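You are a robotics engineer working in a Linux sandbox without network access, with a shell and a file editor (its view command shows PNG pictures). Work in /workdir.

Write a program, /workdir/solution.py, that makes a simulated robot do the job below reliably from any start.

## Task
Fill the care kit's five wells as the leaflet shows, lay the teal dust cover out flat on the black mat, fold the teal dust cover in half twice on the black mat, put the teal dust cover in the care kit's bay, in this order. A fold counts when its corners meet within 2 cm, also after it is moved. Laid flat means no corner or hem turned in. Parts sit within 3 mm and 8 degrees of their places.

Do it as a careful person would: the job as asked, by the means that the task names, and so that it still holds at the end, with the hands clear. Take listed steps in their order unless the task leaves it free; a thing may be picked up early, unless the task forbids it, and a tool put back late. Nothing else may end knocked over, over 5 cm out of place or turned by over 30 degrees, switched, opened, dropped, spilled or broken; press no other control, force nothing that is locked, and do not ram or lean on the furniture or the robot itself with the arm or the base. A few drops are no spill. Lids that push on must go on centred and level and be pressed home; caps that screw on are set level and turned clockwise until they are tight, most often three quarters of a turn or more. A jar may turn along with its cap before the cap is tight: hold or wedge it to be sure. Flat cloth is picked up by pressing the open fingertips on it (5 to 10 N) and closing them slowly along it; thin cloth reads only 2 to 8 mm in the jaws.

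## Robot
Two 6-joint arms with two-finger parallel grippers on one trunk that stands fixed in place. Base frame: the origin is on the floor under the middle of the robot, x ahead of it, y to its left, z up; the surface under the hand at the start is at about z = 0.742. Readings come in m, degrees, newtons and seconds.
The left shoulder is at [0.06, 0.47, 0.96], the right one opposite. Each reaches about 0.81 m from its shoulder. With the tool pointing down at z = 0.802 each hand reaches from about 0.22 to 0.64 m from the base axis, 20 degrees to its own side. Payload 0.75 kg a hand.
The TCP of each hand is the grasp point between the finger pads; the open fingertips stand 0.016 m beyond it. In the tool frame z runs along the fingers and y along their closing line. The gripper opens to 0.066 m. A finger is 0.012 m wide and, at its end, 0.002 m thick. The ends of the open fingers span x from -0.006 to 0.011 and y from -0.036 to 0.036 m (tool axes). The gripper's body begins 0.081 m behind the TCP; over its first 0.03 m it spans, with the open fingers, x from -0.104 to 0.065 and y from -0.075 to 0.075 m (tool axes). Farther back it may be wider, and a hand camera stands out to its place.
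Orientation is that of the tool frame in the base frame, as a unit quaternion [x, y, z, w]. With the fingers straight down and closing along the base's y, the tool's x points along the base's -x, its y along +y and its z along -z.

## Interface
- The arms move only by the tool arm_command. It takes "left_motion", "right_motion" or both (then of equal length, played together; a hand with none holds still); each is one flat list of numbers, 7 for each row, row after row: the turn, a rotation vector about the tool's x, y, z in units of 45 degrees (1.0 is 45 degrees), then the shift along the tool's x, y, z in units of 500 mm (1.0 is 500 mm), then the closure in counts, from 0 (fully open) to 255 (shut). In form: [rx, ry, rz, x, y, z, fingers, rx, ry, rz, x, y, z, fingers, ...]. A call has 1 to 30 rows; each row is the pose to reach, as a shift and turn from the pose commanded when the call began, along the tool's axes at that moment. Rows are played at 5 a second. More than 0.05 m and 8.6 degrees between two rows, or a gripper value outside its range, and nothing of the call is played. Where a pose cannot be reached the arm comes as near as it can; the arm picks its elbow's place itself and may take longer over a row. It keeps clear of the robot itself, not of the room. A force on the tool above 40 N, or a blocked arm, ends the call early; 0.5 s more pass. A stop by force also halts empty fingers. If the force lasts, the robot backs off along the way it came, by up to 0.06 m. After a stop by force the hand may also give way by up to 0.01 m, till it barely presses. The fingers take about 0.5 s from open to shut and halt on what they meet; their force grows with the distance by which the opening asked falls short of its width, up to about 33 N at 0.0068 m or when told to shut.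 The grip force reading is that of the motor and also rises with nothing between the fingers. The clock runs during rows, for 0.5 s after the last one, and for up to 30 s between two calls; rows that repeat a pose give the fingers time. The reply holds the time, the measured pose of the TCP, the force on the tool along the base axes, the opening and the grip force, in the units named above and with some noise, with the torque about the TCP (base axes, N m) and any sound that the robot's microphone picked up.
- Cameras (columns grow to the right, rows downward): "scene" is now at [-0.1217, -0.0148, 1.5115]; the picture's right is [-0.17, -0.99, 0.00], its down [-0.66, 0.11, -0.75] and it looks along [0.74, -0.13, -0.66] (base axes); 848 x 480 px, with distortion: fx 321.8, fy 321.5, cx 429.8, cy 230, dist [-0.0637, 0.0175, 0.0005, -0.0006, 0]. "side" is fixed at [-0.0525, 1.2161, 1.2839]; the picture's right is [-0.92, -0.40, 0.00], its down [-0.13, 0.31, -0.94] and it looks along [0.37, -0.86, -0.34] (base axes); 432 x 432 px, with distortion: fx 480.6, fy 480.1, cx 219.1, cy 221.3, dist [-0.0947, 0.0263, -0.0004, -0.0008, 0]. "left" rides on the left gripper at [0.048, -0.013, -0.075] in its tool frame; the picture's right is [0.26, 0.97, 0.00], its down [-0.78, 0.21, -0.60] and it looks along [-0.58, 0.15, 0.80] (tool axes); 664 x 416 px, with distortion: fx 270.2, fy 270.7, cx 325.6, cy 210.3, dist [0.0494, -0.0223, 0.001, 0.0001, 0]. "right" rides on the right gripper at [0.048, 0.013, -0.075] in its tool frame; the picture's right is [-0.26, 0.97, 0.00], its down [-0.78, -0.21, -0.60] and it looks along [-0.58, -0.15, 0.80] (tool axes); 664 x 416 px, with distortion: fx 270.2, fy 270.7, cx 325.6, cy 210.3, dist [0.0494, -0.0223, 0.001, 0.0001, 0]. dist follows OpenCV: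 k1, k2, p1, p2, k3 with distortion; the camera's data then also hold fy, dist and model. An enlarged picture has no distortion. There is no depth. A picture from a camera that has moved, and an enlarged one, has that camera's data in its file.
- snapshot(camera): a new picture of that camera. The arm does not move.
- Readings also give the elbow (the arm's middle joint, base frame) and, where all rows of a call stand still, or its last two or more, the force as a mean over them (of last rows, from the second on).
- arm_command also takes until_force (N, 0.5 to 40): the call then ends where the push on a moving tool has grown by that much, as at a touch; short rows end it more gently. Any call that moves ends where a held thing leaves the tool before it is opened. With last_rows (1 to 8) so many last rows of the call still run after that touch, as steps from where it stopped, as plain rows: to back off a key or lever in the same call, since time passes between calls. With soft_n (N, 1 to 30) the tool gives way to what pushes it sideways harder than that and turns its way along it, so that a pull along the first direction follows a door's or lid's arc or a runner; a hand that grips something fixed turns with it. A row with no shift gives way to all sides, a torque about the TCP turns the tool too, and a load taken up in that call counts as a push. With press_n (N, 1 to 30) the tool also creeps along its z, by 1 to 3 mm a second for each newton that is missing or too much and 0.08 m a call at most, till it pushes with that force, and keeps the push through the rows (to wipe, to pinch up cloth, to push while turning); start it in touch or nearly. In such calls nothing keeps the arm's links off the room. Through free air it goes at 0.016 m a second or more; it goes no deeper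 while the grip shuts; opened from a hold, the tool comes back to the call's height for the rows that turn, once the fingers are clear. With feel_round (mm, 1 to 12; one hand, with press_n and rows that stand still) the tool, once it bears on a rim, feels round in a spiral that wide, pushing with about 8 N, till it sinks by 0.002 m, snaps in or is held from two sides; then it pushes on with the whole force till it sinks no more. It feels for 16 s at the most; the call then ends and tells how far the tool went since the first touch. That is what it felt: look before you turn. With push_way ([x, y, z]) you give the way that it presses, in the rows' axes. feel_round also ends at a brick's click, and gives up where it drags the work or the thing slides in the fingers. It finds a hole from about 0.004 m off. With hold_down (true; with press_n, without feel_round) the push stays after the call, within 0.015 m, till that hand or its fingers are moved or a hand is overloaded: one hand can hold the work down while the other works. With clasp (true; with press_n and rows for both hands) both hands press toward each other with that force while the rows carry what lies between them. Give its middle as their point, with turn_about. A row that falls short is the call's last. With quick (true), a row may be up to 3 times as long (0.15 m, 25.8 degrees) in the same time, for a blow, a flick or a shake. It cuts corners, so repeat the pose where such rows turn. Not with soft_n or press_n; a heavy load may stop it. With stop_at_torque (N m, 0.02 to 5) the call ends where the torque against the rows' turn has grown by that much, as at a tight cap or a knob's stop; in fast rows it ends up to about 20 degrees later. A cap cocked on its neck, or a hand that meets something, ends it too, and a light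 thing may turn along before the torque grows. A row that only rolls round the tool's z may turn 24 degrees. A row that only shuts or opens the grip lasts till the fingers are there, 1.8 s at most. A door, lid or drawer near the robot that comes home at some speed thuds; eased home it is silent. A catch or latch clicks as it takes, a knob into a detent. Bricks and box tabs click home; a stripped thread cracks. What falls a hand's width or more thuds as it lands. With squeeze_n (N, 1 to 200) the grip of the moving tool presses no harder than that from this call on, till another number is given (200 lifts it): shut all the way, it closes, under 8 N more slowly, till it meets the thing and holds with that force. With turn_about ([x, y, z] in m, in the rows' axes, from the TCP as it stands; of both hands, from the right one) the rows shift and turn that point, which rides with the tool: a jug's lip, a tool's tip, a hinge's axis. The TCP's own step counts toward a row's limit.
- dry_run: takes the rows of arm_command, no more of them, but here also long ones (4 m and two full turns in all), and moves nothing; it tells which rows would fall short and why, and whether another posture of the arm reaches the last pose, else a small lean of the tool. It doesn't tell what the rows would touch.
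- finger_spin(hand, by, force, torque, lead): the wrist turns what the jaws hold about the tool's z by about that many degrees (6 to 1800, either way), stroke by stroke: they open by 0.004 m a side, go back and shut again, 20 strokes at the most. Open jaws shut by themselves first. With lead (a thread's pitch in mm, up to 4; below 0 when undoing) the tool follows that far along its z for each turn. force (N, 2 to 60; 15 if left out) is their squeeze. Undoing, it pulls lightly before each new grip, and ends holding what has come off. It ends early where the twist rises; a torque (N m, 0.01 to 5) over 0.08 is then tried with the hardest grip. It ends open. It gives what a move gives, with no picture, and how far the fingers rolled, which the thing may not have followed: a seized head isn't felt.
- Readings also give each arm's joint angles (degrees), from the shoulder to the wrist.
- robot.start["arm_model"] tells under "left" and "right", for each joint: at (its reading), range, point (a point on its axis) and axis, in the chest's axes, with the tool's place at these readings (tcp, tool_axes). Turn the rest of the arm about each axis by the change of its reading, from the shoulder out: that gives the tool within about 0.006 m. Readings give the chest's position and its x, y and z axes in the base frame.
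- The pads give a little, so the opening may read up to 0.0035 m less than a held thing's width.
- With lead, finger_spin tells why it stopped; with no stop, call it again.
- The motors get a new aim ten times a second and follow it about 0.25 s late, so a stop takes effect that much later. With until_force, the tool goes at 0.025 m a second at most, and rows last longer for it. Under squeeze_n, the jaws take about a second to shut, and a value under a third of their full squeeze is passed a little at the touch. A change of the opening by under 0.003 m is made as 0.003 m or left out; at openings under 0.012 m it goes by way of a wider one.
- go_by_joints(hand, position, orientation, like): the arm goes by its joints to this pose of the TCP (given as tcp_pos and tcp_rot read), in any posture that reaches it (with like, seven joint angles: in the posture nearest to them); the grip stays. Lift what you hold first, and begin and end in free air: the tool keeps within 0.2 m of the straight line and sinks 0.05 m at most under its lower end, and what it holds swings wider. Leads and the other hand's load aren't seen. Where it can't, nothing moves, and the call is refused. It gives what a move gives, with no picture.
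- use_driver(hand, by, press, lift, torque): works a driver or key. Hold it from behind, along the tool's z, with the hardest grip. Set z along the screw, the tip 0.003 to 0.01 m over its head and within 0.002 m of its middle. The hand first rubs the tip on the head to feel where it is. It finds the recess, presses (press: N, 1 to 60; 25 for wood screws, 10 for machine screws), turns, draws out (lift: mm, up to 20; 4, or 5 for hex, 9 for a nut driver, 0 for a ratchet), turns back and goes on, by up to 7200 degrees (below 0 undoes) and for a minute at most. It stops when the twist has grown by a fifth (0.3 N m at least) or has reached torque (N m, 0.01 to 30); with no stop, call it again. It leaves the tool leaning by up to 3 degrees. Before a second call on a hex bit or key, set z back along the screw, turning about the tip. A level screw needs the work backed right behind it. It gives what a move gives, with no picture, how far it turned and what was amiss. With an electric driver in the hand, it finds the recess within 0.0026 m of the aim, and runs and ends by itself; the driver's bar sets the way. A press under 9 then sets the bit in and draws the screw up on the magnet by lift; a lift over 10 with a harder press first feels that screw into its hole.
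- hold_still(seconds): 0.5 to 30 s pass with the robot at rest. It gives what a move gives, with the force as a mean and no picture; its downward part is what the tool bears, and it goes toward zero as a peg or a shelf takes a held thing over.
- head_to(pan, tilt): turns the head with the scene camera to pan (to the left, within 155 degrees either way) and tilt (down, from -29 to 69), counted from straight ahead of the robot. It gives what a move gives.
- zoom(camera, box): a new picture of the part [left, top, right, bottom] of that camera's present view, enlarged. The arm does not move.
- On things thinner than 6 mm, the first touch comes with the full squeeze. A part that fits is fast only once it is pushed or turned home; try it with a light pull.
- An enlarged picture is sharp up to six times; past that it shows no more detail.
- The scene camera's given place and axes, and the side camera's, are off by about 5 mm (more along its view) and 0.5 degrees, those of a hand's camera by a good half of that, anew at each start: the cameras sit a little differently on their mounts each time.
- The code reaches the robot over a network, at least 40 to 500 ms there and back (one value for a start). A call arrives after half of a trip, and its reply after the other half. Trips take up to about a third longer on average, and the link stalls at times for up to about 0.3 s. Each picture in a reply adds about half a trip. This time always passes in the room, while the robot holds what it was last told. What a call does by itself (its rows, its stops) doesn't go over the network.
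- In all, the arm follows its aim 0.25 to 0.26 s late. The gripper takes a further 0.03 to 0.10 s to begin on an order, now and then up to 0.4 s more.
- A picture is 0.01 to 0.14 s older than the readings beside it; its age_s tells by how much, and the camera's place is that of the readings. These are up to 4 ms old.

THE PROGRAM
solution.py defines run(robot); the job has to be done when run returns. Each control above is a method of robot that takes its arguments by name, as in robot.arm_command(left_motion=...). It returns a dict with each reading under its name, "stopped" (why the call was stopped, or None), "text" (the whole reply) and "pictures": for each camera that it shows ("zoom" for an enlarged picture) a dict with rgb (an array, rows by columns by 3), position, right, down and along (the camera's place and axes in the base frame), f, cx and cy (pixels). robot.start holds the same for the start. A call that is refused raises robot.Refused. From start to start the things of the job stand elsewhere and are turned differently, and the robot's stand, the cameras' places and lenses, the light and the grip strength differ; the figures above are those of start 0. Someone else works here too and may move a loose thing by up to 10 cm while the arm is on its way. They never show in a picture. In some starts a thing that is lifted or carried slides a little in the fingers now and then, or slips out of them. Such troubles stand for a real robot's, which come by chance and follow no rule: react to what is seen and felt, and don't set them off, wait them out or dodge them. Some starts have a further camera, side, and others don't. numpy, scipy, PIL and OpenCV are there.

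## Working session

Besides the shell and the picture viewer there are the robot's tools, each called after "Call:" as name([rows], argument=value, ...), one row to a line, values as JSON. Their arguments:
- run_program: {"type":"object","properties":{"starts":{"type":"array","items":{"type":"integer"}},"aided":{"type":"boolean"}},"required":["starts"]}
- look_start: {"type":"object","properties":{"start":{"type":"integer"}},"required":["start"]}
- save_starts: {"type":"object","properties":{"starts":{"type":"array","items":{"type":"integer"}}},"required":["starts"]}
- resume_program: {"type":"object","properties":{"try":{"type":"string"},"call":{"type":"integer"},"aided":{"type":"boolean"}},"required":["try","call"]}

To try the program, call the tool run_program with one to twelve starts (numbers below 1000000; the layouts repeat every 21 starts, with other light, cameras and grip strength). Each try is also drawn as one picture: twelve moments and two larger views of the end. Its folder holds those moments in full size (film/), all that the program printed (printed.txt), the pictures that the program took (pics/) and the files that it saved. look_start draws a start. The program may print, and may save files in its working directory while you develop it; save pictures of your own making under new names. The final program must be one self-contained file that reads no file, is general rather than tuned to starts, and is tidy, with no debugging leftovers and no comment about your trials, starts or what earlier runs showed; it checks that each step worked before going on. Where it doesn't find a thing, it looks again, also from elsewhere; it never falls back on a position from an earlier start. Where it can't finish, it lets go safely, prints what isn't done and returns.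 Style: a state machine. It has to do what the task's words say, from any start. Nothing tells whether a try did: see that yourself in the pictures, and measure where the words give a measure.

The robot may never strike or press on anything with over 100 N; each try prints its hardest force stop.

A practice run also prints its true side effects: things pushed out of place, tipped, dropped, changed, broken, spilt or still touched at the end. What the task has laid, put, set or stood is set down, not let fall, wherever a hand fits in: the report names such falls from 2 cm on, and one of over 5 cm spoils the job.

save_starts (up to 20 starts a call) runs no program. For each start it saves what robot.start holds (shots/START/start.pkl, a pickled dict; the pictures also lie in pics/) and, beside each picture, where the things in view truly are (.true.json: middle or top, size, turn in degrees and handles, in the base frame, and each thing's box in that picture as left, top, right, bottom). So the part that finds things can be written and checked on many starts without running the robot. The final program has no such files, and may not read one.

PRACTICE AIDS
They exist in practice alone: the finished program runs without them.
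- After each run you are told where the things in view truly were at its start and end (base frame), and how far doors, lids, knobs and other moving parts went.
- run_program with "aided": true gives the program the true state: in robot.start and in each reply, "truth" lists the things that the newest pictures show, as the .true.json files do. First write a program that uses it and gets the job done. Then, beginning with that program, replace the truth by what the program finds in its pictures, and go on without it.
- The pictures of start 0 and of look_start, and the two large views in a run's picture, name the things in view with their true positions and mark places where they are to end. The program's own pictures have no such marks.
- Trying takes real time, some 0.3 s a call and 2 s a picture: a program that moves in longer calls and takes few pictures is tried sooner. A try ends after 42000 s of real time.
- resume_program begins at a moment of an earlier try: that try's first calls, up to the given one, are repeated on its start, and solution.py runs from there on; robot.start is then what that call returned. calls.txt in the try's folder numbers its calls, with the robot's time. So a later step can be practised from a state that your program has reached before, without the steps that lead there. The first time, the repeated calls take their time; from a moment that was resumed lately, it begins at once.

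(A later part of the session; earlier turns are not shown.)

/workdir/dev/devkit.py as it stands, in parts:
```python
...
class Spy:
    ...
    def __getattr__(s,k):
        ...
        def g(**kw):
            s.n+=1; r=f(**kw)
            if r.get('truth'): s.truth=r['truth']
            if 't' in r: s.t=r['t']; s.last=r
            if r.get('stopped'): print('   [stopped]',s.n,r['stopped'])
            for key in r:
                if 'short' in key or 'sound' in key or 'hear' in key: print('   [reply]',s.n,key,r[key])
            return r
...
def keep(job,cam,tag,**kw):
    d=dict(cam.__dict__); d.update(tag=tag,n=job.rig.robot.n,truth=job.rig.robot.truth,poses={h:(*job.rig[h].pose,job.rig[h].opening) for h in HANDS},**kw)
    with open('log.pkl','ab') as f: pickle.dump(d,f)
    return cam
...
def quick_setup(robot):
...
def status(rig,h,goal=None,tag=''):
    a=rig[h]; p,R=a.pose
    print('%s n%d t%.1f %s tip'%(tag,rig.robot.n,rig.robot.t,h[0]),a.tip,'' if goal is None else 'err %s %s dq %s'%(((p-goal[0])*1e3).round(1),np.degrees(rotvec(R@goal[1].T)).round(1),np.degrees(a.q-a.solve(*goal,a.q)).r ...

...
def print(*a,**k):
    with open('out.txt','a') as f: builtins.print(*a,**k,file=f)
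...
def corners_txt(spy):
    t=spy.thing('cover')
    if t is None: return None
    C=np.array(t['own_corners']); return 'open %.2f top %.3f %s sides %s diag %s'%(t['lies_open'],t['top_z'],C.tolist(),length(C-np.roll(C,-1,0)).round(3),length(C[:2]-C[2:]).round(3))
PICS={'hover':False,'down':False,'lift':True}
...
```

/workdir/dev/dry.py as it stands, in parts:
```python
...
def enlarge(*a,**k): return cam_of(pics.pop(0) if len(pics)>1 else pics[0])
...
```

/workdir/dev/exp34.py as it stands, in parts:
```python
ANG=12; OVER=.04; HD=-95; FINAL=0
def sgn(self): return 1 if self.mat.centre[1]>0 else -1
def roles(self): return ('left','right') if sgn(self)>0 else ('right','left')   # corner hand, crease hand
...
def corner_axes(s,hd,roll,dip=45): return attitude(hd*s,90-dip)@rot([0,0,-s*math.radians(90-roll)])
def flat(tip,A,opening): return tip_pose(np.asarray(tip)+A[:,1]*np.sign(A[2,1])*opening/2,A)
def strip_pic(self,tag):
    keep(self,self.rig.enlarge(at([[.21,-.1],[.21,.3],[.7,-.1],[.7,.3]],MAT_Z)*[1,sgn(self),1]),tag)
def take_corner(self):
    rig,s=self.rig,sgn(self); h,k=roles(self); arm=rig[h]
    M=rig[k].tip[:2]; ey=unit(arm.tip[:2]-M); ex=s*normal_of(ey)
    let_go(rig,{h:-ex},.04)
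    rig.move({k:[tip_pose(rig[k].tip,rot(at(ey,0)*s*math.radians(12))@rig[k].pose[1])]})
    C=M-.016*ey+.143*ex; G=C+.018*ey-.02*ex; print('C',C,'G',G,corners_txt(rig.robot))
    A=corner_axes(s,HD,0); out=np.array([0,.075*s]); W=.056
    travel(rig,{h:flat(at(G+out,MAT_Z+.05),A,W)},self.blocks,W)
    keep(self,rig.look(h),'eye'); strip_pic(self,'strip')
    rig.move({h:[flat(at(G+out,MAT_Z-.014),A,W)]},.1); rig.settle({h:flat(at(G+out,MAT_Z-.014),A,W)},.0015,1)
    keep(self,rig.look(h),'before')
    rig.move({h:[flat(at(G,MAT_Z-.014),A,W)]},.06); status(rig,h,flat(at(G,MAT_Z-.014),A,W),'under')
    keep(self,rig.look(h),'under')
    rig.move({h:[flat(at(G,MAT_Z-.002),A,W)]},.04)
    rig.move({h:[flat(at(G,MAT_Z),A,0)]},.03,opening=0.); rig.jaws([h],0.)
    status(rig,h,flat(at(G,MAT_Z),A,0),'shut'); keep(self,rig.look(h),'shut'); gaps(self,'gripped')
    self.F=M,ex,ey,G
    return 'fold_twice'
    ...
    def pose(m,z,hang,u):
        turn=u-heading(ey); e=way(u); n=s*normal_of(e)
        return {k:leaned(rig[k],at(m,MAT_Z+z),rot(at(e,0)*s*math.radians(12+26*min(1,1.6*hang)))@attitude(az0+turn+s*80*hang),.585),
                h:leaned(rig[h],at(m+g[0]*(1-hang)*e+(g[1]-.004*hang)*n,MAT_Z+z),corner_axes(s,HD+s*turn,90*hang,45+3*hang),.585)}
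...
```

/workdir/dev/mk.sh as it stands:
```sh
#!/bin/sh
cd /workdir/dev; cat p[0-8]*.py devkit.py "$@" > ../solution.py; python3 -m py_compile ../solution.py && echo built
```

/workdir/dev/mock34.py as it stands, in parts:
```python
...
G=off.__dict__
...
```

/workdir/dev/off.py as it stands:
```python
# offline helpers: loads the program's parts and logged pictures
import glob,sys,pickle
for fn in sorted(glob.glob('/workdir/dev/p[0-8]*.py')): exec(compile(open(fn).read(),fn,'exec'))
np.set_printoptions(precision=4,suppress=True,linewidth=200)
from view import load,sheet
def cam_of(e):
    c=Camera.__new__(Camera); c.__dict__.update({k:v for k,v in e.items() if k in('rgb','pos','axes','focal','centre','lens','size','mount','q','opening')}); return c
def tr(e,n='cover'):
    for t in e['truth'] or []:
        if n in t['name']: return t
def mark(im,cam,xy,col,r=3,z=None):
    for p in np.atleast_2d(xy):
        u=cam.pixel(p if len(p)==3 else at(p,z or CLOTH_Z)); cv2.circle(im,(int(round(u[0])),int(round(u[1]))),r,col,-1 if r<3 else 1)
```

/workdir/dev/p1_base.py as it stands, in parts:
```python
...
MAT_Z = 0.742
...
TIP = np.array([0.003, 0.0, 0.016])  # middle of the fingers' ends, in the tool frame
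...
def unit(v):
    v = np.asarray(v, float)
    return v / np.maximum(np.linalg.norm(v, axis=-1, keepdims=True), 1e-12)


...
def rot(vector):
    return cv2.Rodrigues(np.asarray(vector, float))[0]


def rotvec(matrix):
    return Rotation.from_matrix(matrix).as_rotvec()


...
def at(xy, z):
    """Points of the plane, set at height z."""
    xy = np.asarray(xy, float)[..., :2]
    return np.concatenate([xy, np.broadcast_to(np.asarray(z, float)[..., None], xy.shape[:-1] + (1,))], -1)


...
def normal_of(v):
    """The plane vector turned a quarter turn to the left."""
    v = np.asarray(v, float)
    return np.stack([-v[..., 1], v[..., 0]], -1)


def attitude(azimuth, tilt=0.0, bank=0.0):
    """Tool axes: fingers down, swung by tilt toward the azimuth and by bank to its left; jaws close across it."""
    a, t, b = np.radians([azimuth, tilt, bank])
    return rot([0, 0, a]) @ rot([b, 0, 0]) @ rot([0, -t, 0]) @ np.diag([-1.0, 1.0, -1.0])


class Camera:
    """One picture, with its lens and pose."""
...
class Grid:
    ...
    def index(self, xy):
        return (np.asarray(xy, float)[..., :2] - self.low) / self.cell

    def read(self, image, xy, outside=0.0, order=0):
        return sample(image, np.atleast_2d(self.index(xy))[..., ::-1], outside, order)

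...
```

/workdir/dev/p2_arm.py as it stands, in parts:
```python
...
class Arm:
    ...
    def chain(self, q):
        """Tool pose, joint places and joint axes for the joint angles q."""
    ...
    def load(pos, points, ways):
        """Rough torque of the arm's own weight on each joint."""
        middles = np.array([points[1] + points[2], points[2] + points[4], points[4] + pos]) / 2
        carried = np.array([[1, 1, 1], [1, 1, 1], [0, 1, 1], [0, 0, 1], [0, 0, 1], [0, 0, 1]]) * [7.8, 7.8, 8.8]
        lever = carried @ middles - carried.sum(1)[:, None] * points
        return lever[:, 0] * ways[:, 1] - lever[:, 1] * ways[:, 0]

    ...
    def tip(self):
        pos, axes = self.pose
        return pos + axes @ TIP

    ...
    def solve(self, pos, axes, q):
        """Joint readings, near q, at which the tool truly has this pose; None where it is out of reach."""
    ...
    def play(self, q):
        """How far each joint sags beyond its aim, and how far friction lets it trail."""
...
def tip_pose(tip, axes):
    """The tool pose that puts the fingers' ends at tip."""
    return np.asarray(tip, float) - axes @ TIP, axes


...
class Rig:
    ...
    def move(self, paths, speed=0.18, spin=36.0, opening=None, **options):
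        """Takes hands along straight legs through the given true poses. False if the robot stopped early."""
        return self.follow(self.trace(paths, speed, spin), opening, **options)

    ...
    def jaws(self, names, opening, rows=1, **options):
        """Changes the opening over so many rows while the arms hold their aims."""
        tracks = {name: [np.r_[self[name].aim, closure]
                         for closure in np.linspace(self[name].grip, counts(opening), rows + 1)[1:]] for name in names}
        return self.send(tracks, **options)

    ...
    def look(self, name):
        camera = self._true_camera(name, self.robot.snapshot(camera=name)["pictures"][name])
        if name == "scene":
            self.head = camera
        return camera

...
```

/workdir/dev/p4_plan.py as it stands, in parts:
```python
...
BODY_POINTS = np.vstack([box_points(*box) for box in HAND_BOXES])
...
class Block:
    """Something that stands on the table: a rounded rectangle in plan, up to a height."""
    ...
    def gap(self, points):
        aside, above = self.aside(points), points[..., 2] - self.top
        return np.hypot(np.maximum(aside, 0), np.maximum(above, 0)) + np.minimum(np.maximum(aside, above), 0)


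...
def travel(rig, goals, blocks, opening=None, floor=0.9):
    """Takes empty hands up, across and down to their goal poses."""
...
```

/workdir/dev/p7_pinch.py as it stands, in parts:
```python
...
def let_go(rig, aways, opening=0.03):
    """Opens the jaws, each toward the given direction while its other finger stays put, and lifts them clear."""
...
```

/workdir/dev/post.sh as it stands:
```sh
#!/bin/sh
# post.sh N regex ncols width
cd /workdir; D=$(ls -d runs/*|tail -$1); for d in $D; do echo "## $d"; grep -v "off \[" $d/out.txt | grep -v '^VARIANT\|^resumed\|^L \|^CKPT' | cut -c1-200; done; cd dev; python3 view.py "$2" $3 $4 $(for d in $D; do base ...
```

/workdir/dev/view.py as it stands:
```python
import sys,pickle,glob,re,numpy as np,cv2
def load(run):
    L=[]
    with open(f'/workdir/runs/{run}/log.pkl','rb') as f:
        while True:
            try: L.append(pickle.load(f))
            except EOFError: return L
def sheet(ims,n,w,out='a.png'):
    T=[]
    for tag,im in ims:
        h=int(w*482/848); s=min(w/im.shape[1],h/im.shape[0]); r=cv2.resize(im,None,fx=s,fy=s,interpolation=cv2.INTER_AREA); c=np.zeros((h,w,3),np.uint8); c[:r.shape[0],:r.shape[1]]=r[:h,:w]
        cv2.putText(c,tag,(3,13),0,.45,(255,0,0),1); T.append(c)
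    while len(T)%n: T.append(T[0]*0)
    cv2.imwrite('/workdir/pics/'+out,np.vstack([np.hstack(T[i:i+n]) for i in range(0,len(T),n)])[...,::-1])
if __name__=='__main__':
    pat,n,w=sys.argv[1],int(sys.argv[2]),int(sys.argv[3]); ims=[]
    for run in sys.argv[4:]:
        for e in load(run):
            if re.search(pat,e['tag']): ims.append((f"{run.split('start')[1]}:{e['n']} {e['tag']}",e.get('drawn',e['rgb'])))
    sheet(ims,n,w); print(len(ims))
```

View /workdir/pics/a.png

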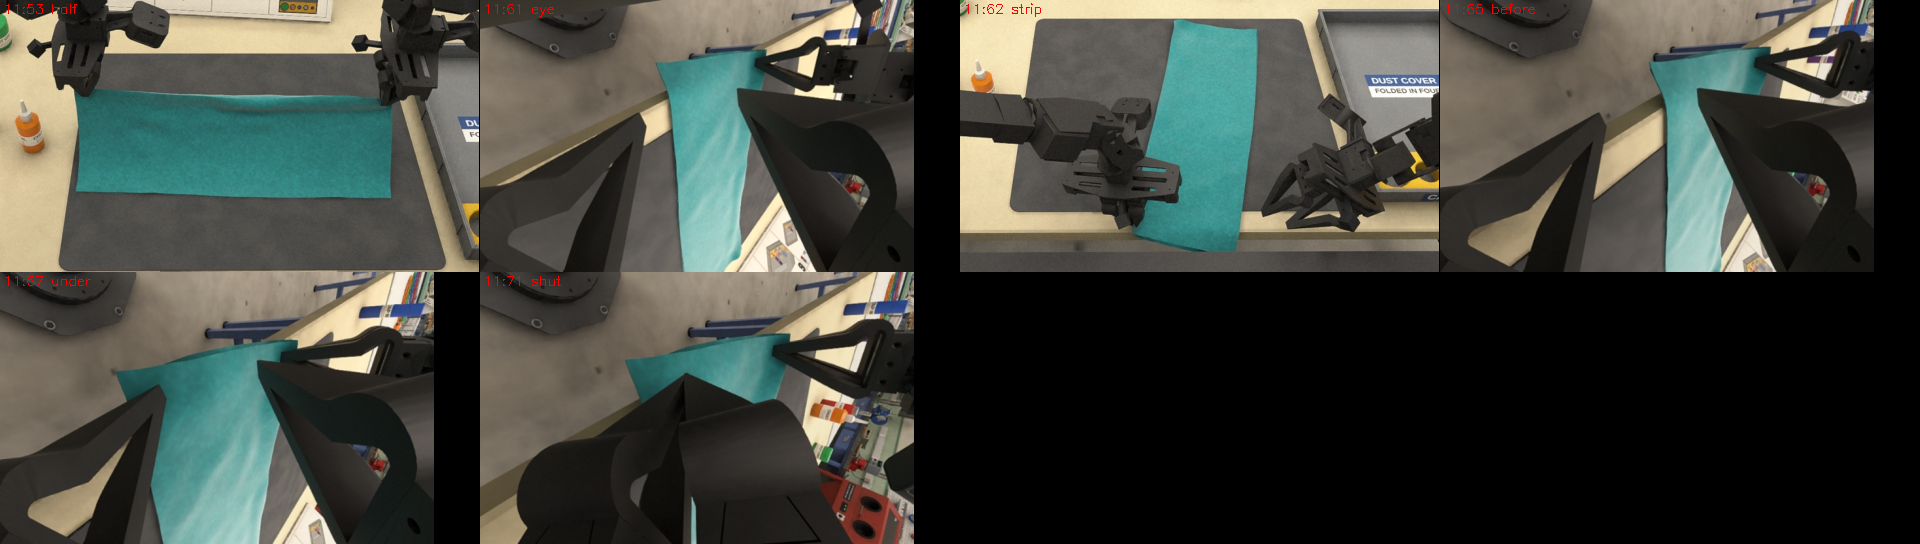

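```bash
cd /workdir/dev; tail -16 ../runs/067_start11/calls.txt | cut -c1-200; python3 - <<'E'
import pickle,numpy as np
np.set_printoptions(precision=1,suppress=True,linewidth=200)
f=open('/workdir/runs/067_start11/joints.pkl','rb')
while True:
    try: d=pickle.load(f)
    except EOFError: break
    if d['n']>56: print(d['n'],d['moved'],np.degrees(d['right'][0]),np.degrees(d['right'][1]),d['right'][2],d['right'][3])
E
```

```text
57 136.4 s arm_command
58 138.2 s arm_command
59 139.3 s arm_command
60 143.8 s arm_command
61 144.1 s snapshot
62 144.4 s zoom
63 146.0 s arm_command
64 146.9 s arm_command
65 147.1 s snapshot
66 149.4 s arm_command
67 149.6 s snapshot
68 150.7 s arm_command
69 152.4 s arm_command
70 153.3 s arm_command
71 153.5 s snapshot
72 159.0 s arm_command
57 ['right'] [33.  61.5 50.8 -1.5 25.4 47.7] [32.7 62.2 50.9 -0.5 25.9 46.5] [-20.8 -14.7   5.1] [ 0.2 -0.3  0. ]
58 ['right'] [33.7 54.8 47.5 -1.7 33.7 48.2] [33.5 58.2 47.1 -1.8 34.4 48.4] [25.8 17.  -5.9] [-0.2  0.3  0. ]
59 ['left'] [33.7 54.8 47.5 -1.7 33.7 48.2] [33.6 58.1 47.3 -2.  34.4 48.6] [26.3 17.3 -5.4] [-0.2  0.3  0. ]
60 ['right'] [ 34.9  10.4 148.6  99.2  36.6 -60.3] [ 34.6  10.  148.4  97.8  36.3 -59.5] [1.2 2.2 5.6] [-0.2 -0.1 -0. ]
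63 ['right'] [ 35.1  27.4 146.1 117.   41.  -83.4] [ 34.8  24.  147.2 113.7  39.6 -79.4] [-4.4 -4.4  8.3] [-0.4 -0.1  0. ]
64 ['right'] [ 35.3  28.2 145.7 117.2  41.3 -83.6] [ 34.8  24.  147.1 113.7  39.6 -79.4] [-4.5 -4.6  9.5] [-0.4 -0.   0. ]
66 ['right'] [ 48.1  29.5 135.8 122.3  34.7 -73.3] [ 47.5  25.9 137.3 118.3  33.4 -69.3] [-4.  -7.3  6.3] [0.3 0.1 0.2]
68 ['right'] [ 48.1  26.8 136.3 119.7  34.1 -70.6] [ 47.6  25.3 137.3 116.7  33.1 -67. ] [  6.3   5.1 -13.2] [0.4 0.1 0. ]
69 ['right'] [ 44.6  30.1 139.2 122.3  37.4 -77.6] [ 45.   25.4 139.7 117.8  34.6 -71.6] [2.5 3.5 7. ] [-0.4 -0.1  0. ]
70 ['right'] [ 44.6  30.1 139.2 122.3  37.4 -77.6] [ 44.9  25.5 139.8 117.8  34.9 -71.8] [1.7 3.7 6.1] [-0.4 -0.1 -0. ]
72 ['left', 'right'] [ 48.6 -10.2  78.3  36.   85.2 -52.9] [ 49.1  -8.3  73.   34.9  88.1 -50. ] [ -9.3  -7.  -11.4] [ 0.1 -0.2 -0.2]
```

```bash
cd /workdir/dev; cat > exp35.py <<'E'
def dry(rig,h,pose):
    arm=rig[h]; q=arm.solve(*pose,arm.q); o,F=arm.chain(arm.aim)[:2]; p,A=arm.chain(q-arm.play(q)[0])[:2]
    r=rig.robot.dry_run(**{h+'_motion':np.r_[np.degrees(rotvec(F.T@A))/45,(p-o)@F/.5,arm.grip].tolist()}); return r['text'].replace('\n',' | ')[:420]
def run(robot):
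    global JOB
    spy,job,rig=quick_setup(robot); JOB=job; PICS.clear(); rig.look('scene'); self=job
    s=sgn(self); h,k=roles(self); arm=rig[h]
    M=rig[k].tip[:2]; ey=unit(arm.tip[:2]-M); ex=s*normal_of(ey)
    let_go(rig,{h:-ex},.04)
    rig.move({k:[tip_pose(rig[k].tip,rot(at(ey,0)*s*math.radians(12))@rig[k].pose[1])]})
    C=M-.016*ey+.143*ex; G=C+.018*ey-.02*ex
    A=corner_axes(s,HD,0); out=np.array([0,.075*s]); W=.056
    travel(rig,{h:flat(at(G+out,MAT_Z+.05),A,W)},self.blocks,W)
    for hd,dip,x,z in((-95,45,0,-.014),(-95,45,.02,-.014),(-95,45,.04,-.014),(-95,52,0,-.014),(-95,60,0,-.014),(-110,45,0,-.014),(-95,45,0,.0),(-95,45,0,.02)):
        print(hd,dip,x,z,dry(rig,h,flat(at(G+out+[x,0],MAT_Z+z),corner_axes(s,hd,0,dip),W)))
    rig.move({h:[flat(at(G+out,MAT_Z-.014),A,W)]},.1); print(spy.last['text'])
    keep(self,rig.enlarge(np.array([[.15,-.1,.7],[.15,-.45,.95],[.4,-.45,.95],[.4,-.1,.74]])),'head')
    try:
        r=spy.snapshot(camera='side'); keep(self,Camera(r['pictures']['side']),'side')
    except Exception as e: print(e)
    keep(self,rig.look(k),'other')
E
./mk.sh exp34.py exp35.py
```

```text
built
```

Call:
resume_program(try="067_start11", call=56, aided=true)

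```text
start 11: the program ran to its end; ended at 151 s after 17 calls; force stops 0; side effects: kit cover is still touched; picture: runs/068_start11/film.png
truly, at the start (base frame, m): small grease tub middle [0.707, 0.328, 0.764], turned -119.0 degrees; oil dropper bottle middle [0.485, 0.231, 0.789], turned -80.0 degrees; spare tap tube middle [0.289, 0.318, 0.784], turned -93.0 degrees; push grease gun middle [0.511, 0.304, 0.789], turned 8.0 degrees; fuse vial middle [0.359, 0.369, 0.768], turned -63.0 degrees; teal dust cover middle [0.508, -0.102, 0.765], its own corners [[0.541, -0.051, 0.743], [0.619, -0.117, 0.745], [0.497, -0.064, 0.794], [0.35, -0.084, 0.743]], 20% lying open; black mat top [0.48, -0.08, 0.742], turned -90.0 degrees; care kit's bay top [0.515, -0.475, 0.744], turned -90.0 degrees
truly, at the end (base frame, m): small grease tub middle [0.707, 0.328, 0.764], turned -119.0 degrees; oil dropper bottle middle [0.485, 0.231, 0.789], turned -80.0 degrees; spare tap tube middle [0.289, 0.318, 0.784], turned -93.0 degrees; push grease gun middle [0.511, 0.304, 0.789], turned 8.0 degrees; fuse vial middle [0.359, 0.369, 0.768], turned -63.0 degrees; teal dust cover middle [0.44, -0.124, 0.744], its own corners [[0.225, -0.141, 0.717], [0.217, -0.148, 0.725], [0.641, -0.237, 0.753], [0.634, -0.237, 0.751]], 50% lying open; black mat top [0.48, -0.08, 0.742], turned -90.0 degrees; care kit's bay top [0.515, -0.475, 0.744], turned -90.0 degrees; care kit case middle [0.482, -0.475, 0.757], turned -90.0 degrees
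```

```bash
cd /workdir/dev; cat ../runs/068_start11/out.txt | cut -c1-480; python3 view.py . 2 800 068_start11
```

```text
resumed from (np.float64(0.000600000000000071), '/workdir/runs/067_start11/ckpt_56.pkl')
   [reply] 62 right hand would fall short row 1 (row 1: the arm would meet the robot's body; short by 0.01 m and 0.0 degrees; no clear posture reaches the last pose from here; it does with the tool turned by [-11.0, 7.0, 7.0] degrees about the base axes)
-95 45 0 -0.014 right hand would fall short: row 1 (row 1: the arm would meet the robot's body; short by 0.01 m and 0.0 degrees; no clear posture reaches the last pose from here; it does with the tool turned by [-11.0, 7.0, 7.0] degrees about the base axes)
-95 45 0.02 -0.014 every row is in reach
-95 45 0.04 -0.014 every row is in reach
   [reply] 65 right hand would fall short row 1 (row 1: the arm would meet the robot's body; short by 0.006 m and 1.0 degrees; no clear posture reaches the last pose from here; it does with the tool turned by [-11.0, 8.0, 6.0] degrees about the base axes)
-95 52 0 -0.014 right hand would fall short: row 1 (row 1: the arm would meet the robot's body; short by 0.006 m and 1.0 degrees; no clear posture reaches the last pose from here; it does with the tool turned by [-11.0, 8.0, 6.0] degrees about the base axes)
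   [reply] 66 right hand would fall short row 1 (row 1: the arm would meet the robot's body; short by 0.004 m and 1.0 degrees; no clear posture reaches the last pose from here; it does with the tool turned by [-11.0, 9.0, 5.0] degrees about the base axes)
-95 60 0 -0.014 right hand would fall short: row 1 (row 1: the arm would meet the robot's body; short by 0.004 m and 1.0 degrees; no clear posture reaches the last pose from here; it does with the tool turned by [-11.0, 9.0, 5.0] degrees about the base axes)
-110 45 0 -0.014 every row is in reach
-95 45 0 0.0 every row is in reach
-95 45 0 0.02 every row is in reach
t: 150.2
left_tcp_pos: [0.2631, -0.0048, 0.7681]
left_tcp_rot: [0.086, 0.991, -0.101, -0.029]
left_wrist_force: [6.3, -12.0, -8.0]
left_torque: [0.2, 0.06, -0.06]
left_width: 0.0022
left_gripper_force: 32.4
left_joint angles: [63.4, 42.3, 0.0, 84.2, 12.4, 46.0, 45.4]
left_elbow: [0.17, 0.25, 1.1421]
right_tcp_pos: [0.2377, -0.2049, 0.7695]
right_tcp_rot: [-0.027, 0.927, 0.374, -0.004]
right_wrist_force: [-4.7, -4.4, 8.7]
right_torque: [-0.43, -0.05, 0.0]
right_width: 0.0547
right_gripper_force: 0.2
right_joint angles: [34.6, 24.0, 0.0, 147.1, 113.3, 39.7, -79.2]
right_elbow: [0.2049, -0.3699, 1.21]
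right hand out of reach, approached as far as the arm can: row 4 (row 4: the arm would meet the robot's body; short by 0.013 m and 0.0 degrees)
right joints allow a turn about the tool's z of: [40.0, 0.0]
chest position: [-0.0001, -0.0001, 0.9601]
chest axes: [[1.0, 0.0, 0.0], [0.0, 1.0, 0.0], [0.0, 0.0, 1.0]]
head pan, tilt: [-0.1, 48.0]
3
```

View /workdir/pics/a.png

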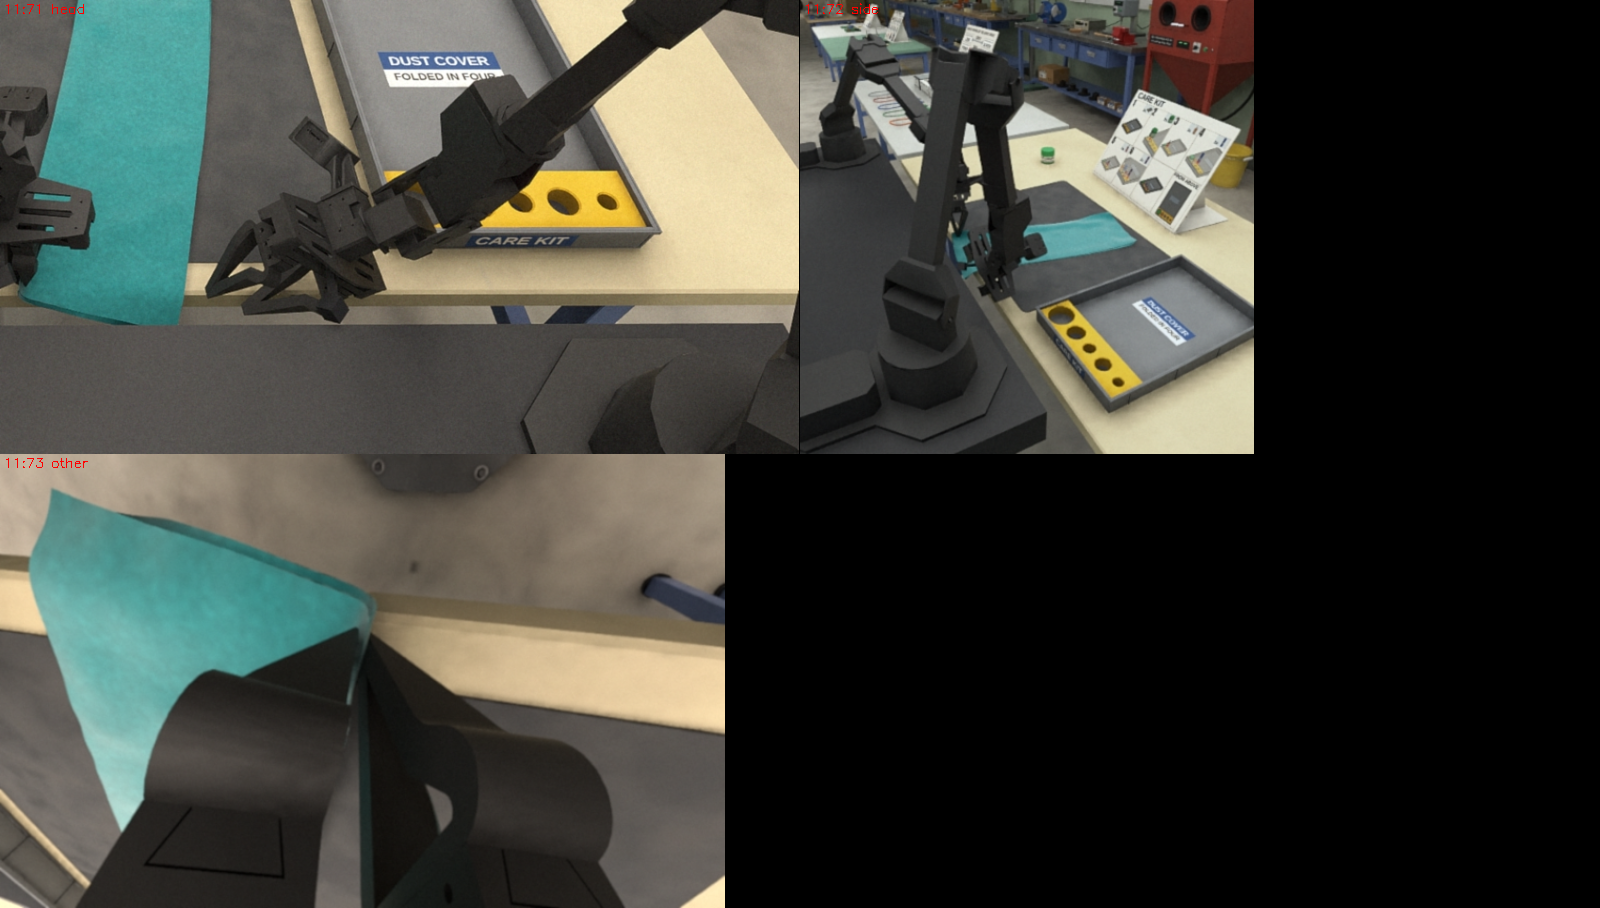

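```bash
cd /workdir/dev; python3 - <<'E'
s=open('exp34.py').read()
s=s.replace("OVER=.04; HD=-95","OVER=.03; HD=-117")
a=s.index("    C=M-.016*ey+.143*ex;"); b=s.index("    status(rig,h,flat(at(G,MAT_Z),A,0),'shut')")
s=s[:a]+'''    C=M-.016*ey+.145*ex; G=C+.018*ey-.018*ex; print('C',C,'G',G,corners_txt(rig.robot)); edge=self.mat.centre[0]-.23
    A=corner_axes(s,HD,0); out=np.array([0,.06*s]); W=.056; U=np.array([edge-.024,G[1]])
    travel(rig,{h:flat(at(U+out,MAT_Z+.04),A,W)},self.blocks,W)
    keep(self,rig.look(h),'eye'); strip_pic(self,'strip')
    rig.move({h:[flat(at(U+out,MAT_Z-.022),A,W),flat(at(U,MAT_Z-.022),A,W)]},.07); status(rig,h,flat(at(U,MAT_Z-.022),A,W),'under')
    keep(self,rig.look(h),'under')
    rig.move({h:[flat(at(G,MAT_Z+.001),A,W)]},.04); keep(self,rig.look(h),'up')
    rig.move({h:[flat(at(G,MAT_Z+.003),A,0)]},.03,opening=0.); rig.jaws([h],0.)
'''+s[b:]
open('exp34.py','w').write(s)
s=open('devkit.py').read()
s=s.replace("            for key in r:\n","            for line in str(r.get('text','')).split('\\n'):\n                if 'out of reach' in line: print('   [reply]',s.n,line[:200])\n            for key in r:\n")
open('devkit.py','w').write(s)
E
python3 mock34.py exp34.py "(-.08,)" 2>&1 | grep -v "^tail\|^ \[\|^C \|^goal"; ./mk.sh exp34.py
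```

```text
===== -0.08
      b at 0 95
   fold_once t30 gap 10 between 100 deck 0.021 left 89 left dq4 0.05 q5 0.84 q6 1.12 q4 0.12 lean 38 right dq4 0.01 q5 0.36 q6 2.02 q4 0.02 lean 44
      b at 39 50
   take_corner t46 gap 12 between 6 deck 0.012 right 35 left dq4 0.10 q5 0.78 q6 0.96 q4 0.18 lean 12 right dq4 0.10 q5 0.36 q6 1.23 q4 1.51 lean 48
      b at 68 112
   fold_twice t77 gap 27 between 17 deck 0.042 right 0 left dq4 0.08 q5 0.71 q6 1.09 q4 0.69 lean 47 right dq4 0.08 q5 0.81 q6 2.14 q4 1.31 lean 46
built
```

Call:
resume_program(try="064_start11", call=38, aided=true)

```text
start 11: the program ran to its end; ended at 182 s after 49 calls; force stops 1, the hardest at 52 N; side effects: none; picture: runs/069_start11/film.png
truly, at the start (base frame, m): small grease tub middle [0.707, 0.328, 0.764], turned -119.0 degrees; oil dropper bottle middle [0.485, 0.231, 0.789], turned -80.0 degrees; spare tap tube middle [0.289, 0.318, 0.784], turned -93.0 degrees; push grease gun middle [0.511, 0.304, 0.789], turned 8.0 degrees; fuse vial middle [0.359, 0.369, 0.768], turned -63.0 degrees; teal dust cover middle [0.508, -0.102, 0.765], its own corners [[0.541, -0.051, 0.743], [0.619, -0.117, 0.745], [0.497, -0.064, 0.794], [0.35, -0.084, 0.743]], 20% lying open; black mat top [0.48, -0.08, 0.742], turned -90.0 degrees; care kit's bay top [0.515, -0.475, 0.744], turned -90.0 degrees
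truly, at the end (base frame, m): small grease tub middle [0.707, 0.328, 0.764], turned -119.0 degrees; oil dropper bottle middle [0.485, 0.231, 0.789], turned -80.0 degrees; spare tap tube middle [0.289, 0.318, 0.784], turned -93.0 degrees; push grease gun middle [0.511, 0.304, 0.789], turned 8.0 degrees; fuse vial middle [0.359, 0.369, 0.768], turned -63.0 degrees; teal dust cover middle [0.371, -0.078, 0.748], its own corners [[0.284, -0.141, 0.754], [0.281, -0.148, 0.755], [0.302, -0.21, 0.743], [0.258, -0.101, 0.744]], 31% lying open; black mat top [0.48, -0.08, 0.742], turned -90.0 degrees; care kit's bay top [0.515, -0.475, 0.744], turned -90.0 degrees; care kit case middle [0.482, -0.475, 0.757], turned -90.0 degrees
```

```bash
cd /workdir/dev; ./post.sh 1 'eye|under|up|shut|hung|drawn|landed|packet' 3 560
```

```text
## runs/069_start11
== STATE smooth 40 t 78
G smoothed  n46 t96 top 0.758 rel [[166, 202, 1], [-145, 226, 3], [-167, -213, 2], [144, -215, 8]] max 531 plan 531 sides [312 439 311 417] w [0.0, 0.0]
== STATE fold_once 46 t 96
  PINCH left cost 0.47 [0.4907 0.1433] w 0.052 az -92 tilt 0 (1, 1) 0
  PINCH right cost 2.21 [ 0.4761 -0.2603] w 0.052 az -92 tilt 0 (1, 1) 0
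G ridge     n52 t116 top 0.793 rel [[142, 207, 1], [-125, 223, 3], [-143, -215, 2], [125, -215, 9]] max 509 plan 509 sides [267 438 268 422] w [2.2, 2.2]
G half      n54 t117 top 0.860 rel [[92, 207, 1], [-79, 222, 2], [-96, -217, 1], [84, -212, 2]] max 463 plan 463 sides [172 438 180 418] w [2.2, 2.2]
G hanging   n56 t124 top 0.933 rel [[-206, 42, 39], [-216, 25, 44], [215, -41, 33], [208, -27, 38]] max 436 plan 436 sides [ 20 436  16 420] w [2.2, 2.2]
G laid      n57 t129 top 0.774 rel [[-210, 47, -10], [-216, 39, -4], [212, -52, 2], [214, -36, 6]] max 438 plan 438 sides [ 12 438  17 432] w [2.2, 2.5]
== STATE take_corner 57 t 129
C [ 0.2226 -0.1518] G [ 0.244 -0.138] open 0.50 top 0.763 [[0.23, -0.141, 0.732], [0.224, -0.149, 0.737], [0.651, -0.241, 0.745], [0.654, -0.225, 0.748]] sides [0.011 0.437 0.017 0.433] diag [0.433 0.
   [stopped] 64 stopped in row 6 (right hand): the force on the tool passed its limit at 52 N (the readings are from after the stop); the commanded pose is now the measured one
under n64 t140.4 r tip [ 0.224  -0.1804  0.7513] err [  3.3 -60.1  11.5] [ 0.1 -0.1 -0.4] dq [-9.52 -4.7   8.34 -4.49  2.35 -5.9 ] F [-2.9 -3.1  7.4] w 0.0535 bank 45.06 tilt -0.19
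shut n69 t146.0 r tip [ 0.2428 -0.1373  0.7439] err [-1.2  0.7  1.8] [ 0.2  0.1 -0.1] dq [ 0.14 -0.3   0.23  0.29  0.14  0.06] F [-2.2  1.6  6.2] w 0.0028 bank 45.23 tilt 0.04
G gripped   n70 t146 top 0.765 rel [[-206, 49, 3], [-210, 40, 14], [206, -53, 3], [209, -37, 6]] max 426 plan 426 sides [ 15 426  17 424] w [2.2, 2.8]
== STATE fold_twice 70 t 146
G hung      n73 t155 top 1.129 rel [[3, 6, 356], [11, -6, 358], [-33, -33, -4], [20, 33, -44]] max 404 plan 85 sides [ 15 366  94 401] w [2.2, 2.7]
G drawn     n76 t161 top 0.962 rel [[135, 18, 191], [143, 7, 194], [-118, -68, 1], [-161, 42, 5]] max 360 plan 306 sides [ 14 333 118 350] w [2.2, 2.7]
tail [[ 0.555 -0.124  0.933]
 [ 0.563 -0.135  0.936]
 [ 0.302 -0.21   0.743]
 [ 0.259 -0.1    0.747]]
G landed    n78 t166 top 0.774 rel [[6, 9, 13], [6, 0, 21], [16, -60, 1], [-28, 50, 4]] max 119 plan 118 sides [ 12  64 119  54] w [2.2, 2.8]
goal [ 0.2965 -0.012 ] tips [ 0.2952 -0.0106  0.7457] [ 0.2971 -0.1391  0.7531]
G packet    n88 t182 top 0.778 rel [[3, 9, 12], [0, 2, 13], [21, -60, 1], [-23, 49, 2]] max 118 plan 118 sides [  8  67 118  49] w [44.7, 16.0]
== END None 88 181.8
9
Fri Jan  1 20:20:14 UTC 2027
```

View /workdir/pics/a.png

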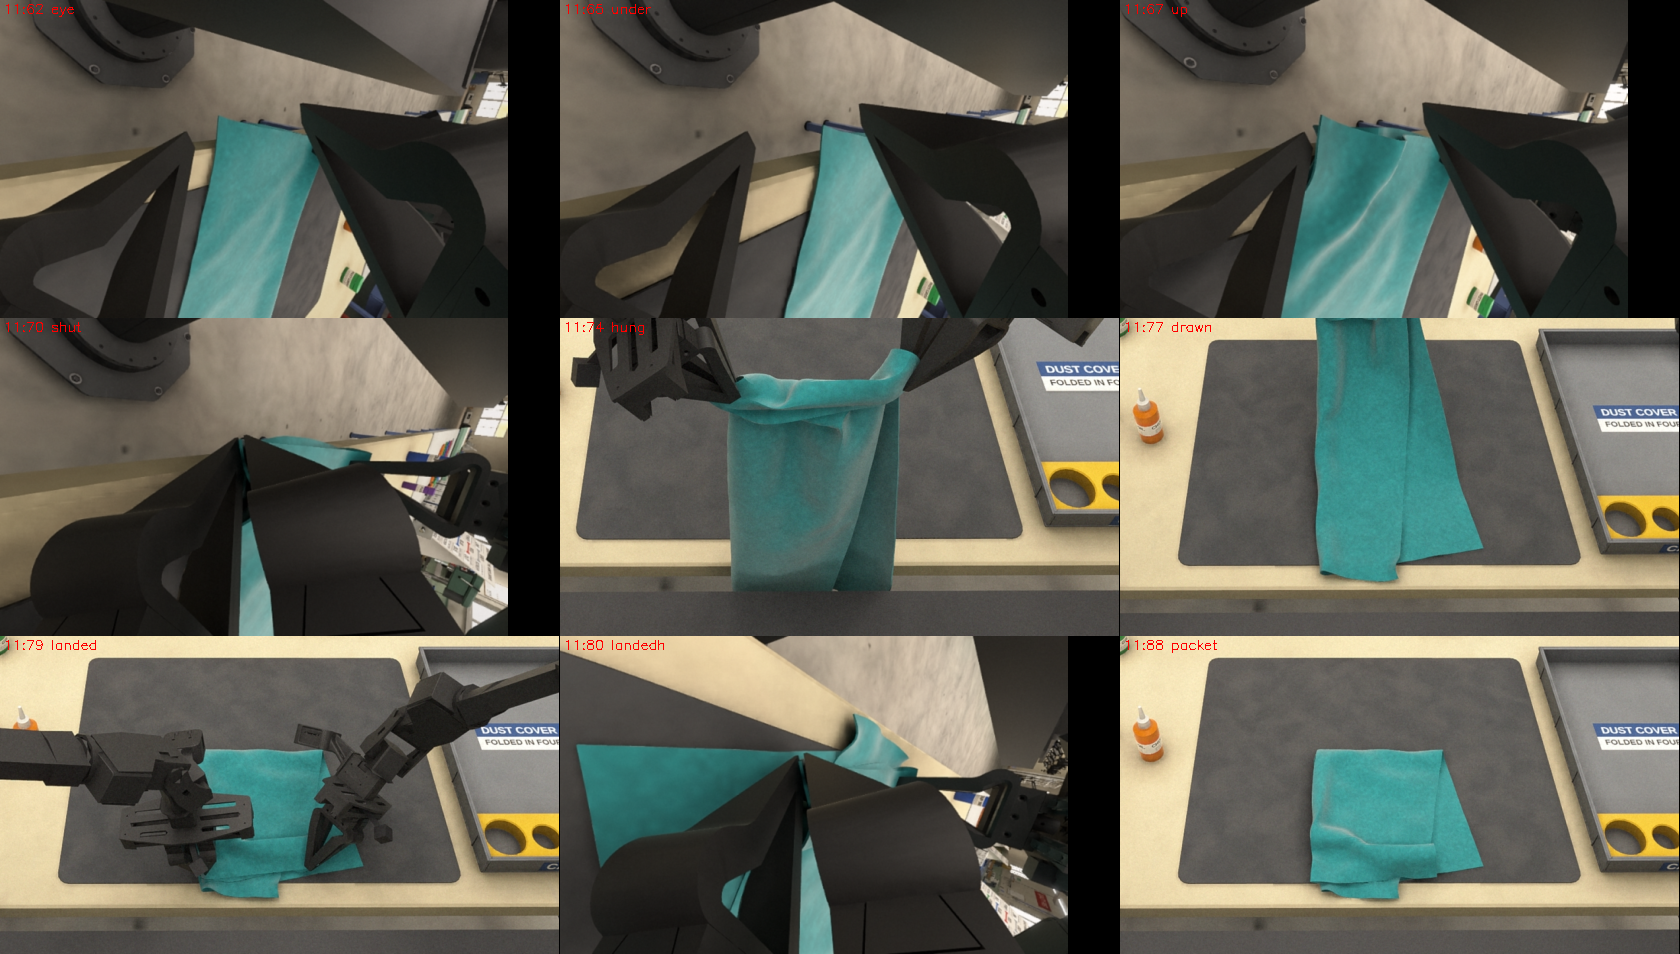

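```bash
cd /workdir/dev
cat > e3.py <<'E'
from off import *
def corner_axes(s,hd,roll,dip=45): return attitude(hd*s,90-dip)@rot([0,0,-s*math.radians(90-roll)])
def flat(tip,A,opening): return tip_pose(np.asarray(tip)+A[:,1]*np.sign(A[2,1])*opening/2,A)
def fp(opening):
    depth=np.arange(0,.08,.002)
    return np.vstack([np.c_[TIP[0]+sx*(0.006+0.2*depth),sy*(opening/2+outer*(0.002+0.4*depth)),TIP[2]-depth] for sx in(-1,0,1) for sy in(-1,1) for outer in(0,.5,1)])
T=Block((.75,0),.74,half=(.5,2))
for hd,dip,roll in((-117,45,0),(-105,45,0),(-105,55,0),(-108,55,0),(-105,45,-15),(-105,45,15),(-105,55,15),(-110,60,0)):
    A=corner_axes(1,hd,roll,dip); out=[]
    for x in(.222,.226,.23,.234,.238):
        for d in np.arange(-.01,.04,.001):
            p,_=flat([x,0,MAT_Z-d],A,.05)
            if T.gap(p+fp(.05)@A.T).min()<0 or T.gap(p+BODY_POINTS@A.T).min()<0: break
        out.append(round(d*1e3))
    p,_=flat([.23,0,MAT_Z-.015],A,.05); print(hd,dip,roll,out,'wrist',(p-.2*A[:,2]).round(3))
E
python3 e3.py
```

```text
-117 45 0 [39, 39, 39, 39, 39] wrist [0.294 0.119 0.897]
-105 45 0 [39, 39, 39, 39, 39] wrist [0.268 0.13  0.897]
-105 55 0 [39, 39, 39, 39, 39] wrist [0.26  0.099 0.918]
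-108 55 0 [39, 39, 39, 39, 39] wrist [0.265 0.097 0.918]
-105 45 -15 [39, 39, 39, 39, 39] wrist [0.274 0.129 0.896]
-105 45 15 [39, 39, 39, 39, 39] wrist [0.262 0.131 0.897]
-105 55 15 [39, 39, 39, 39, 39] wrist [0.253 0.101 0.918]
-110 60 0 [39, 39, 39, 39, 39] wrist [0.262 0.08  0.927]
```

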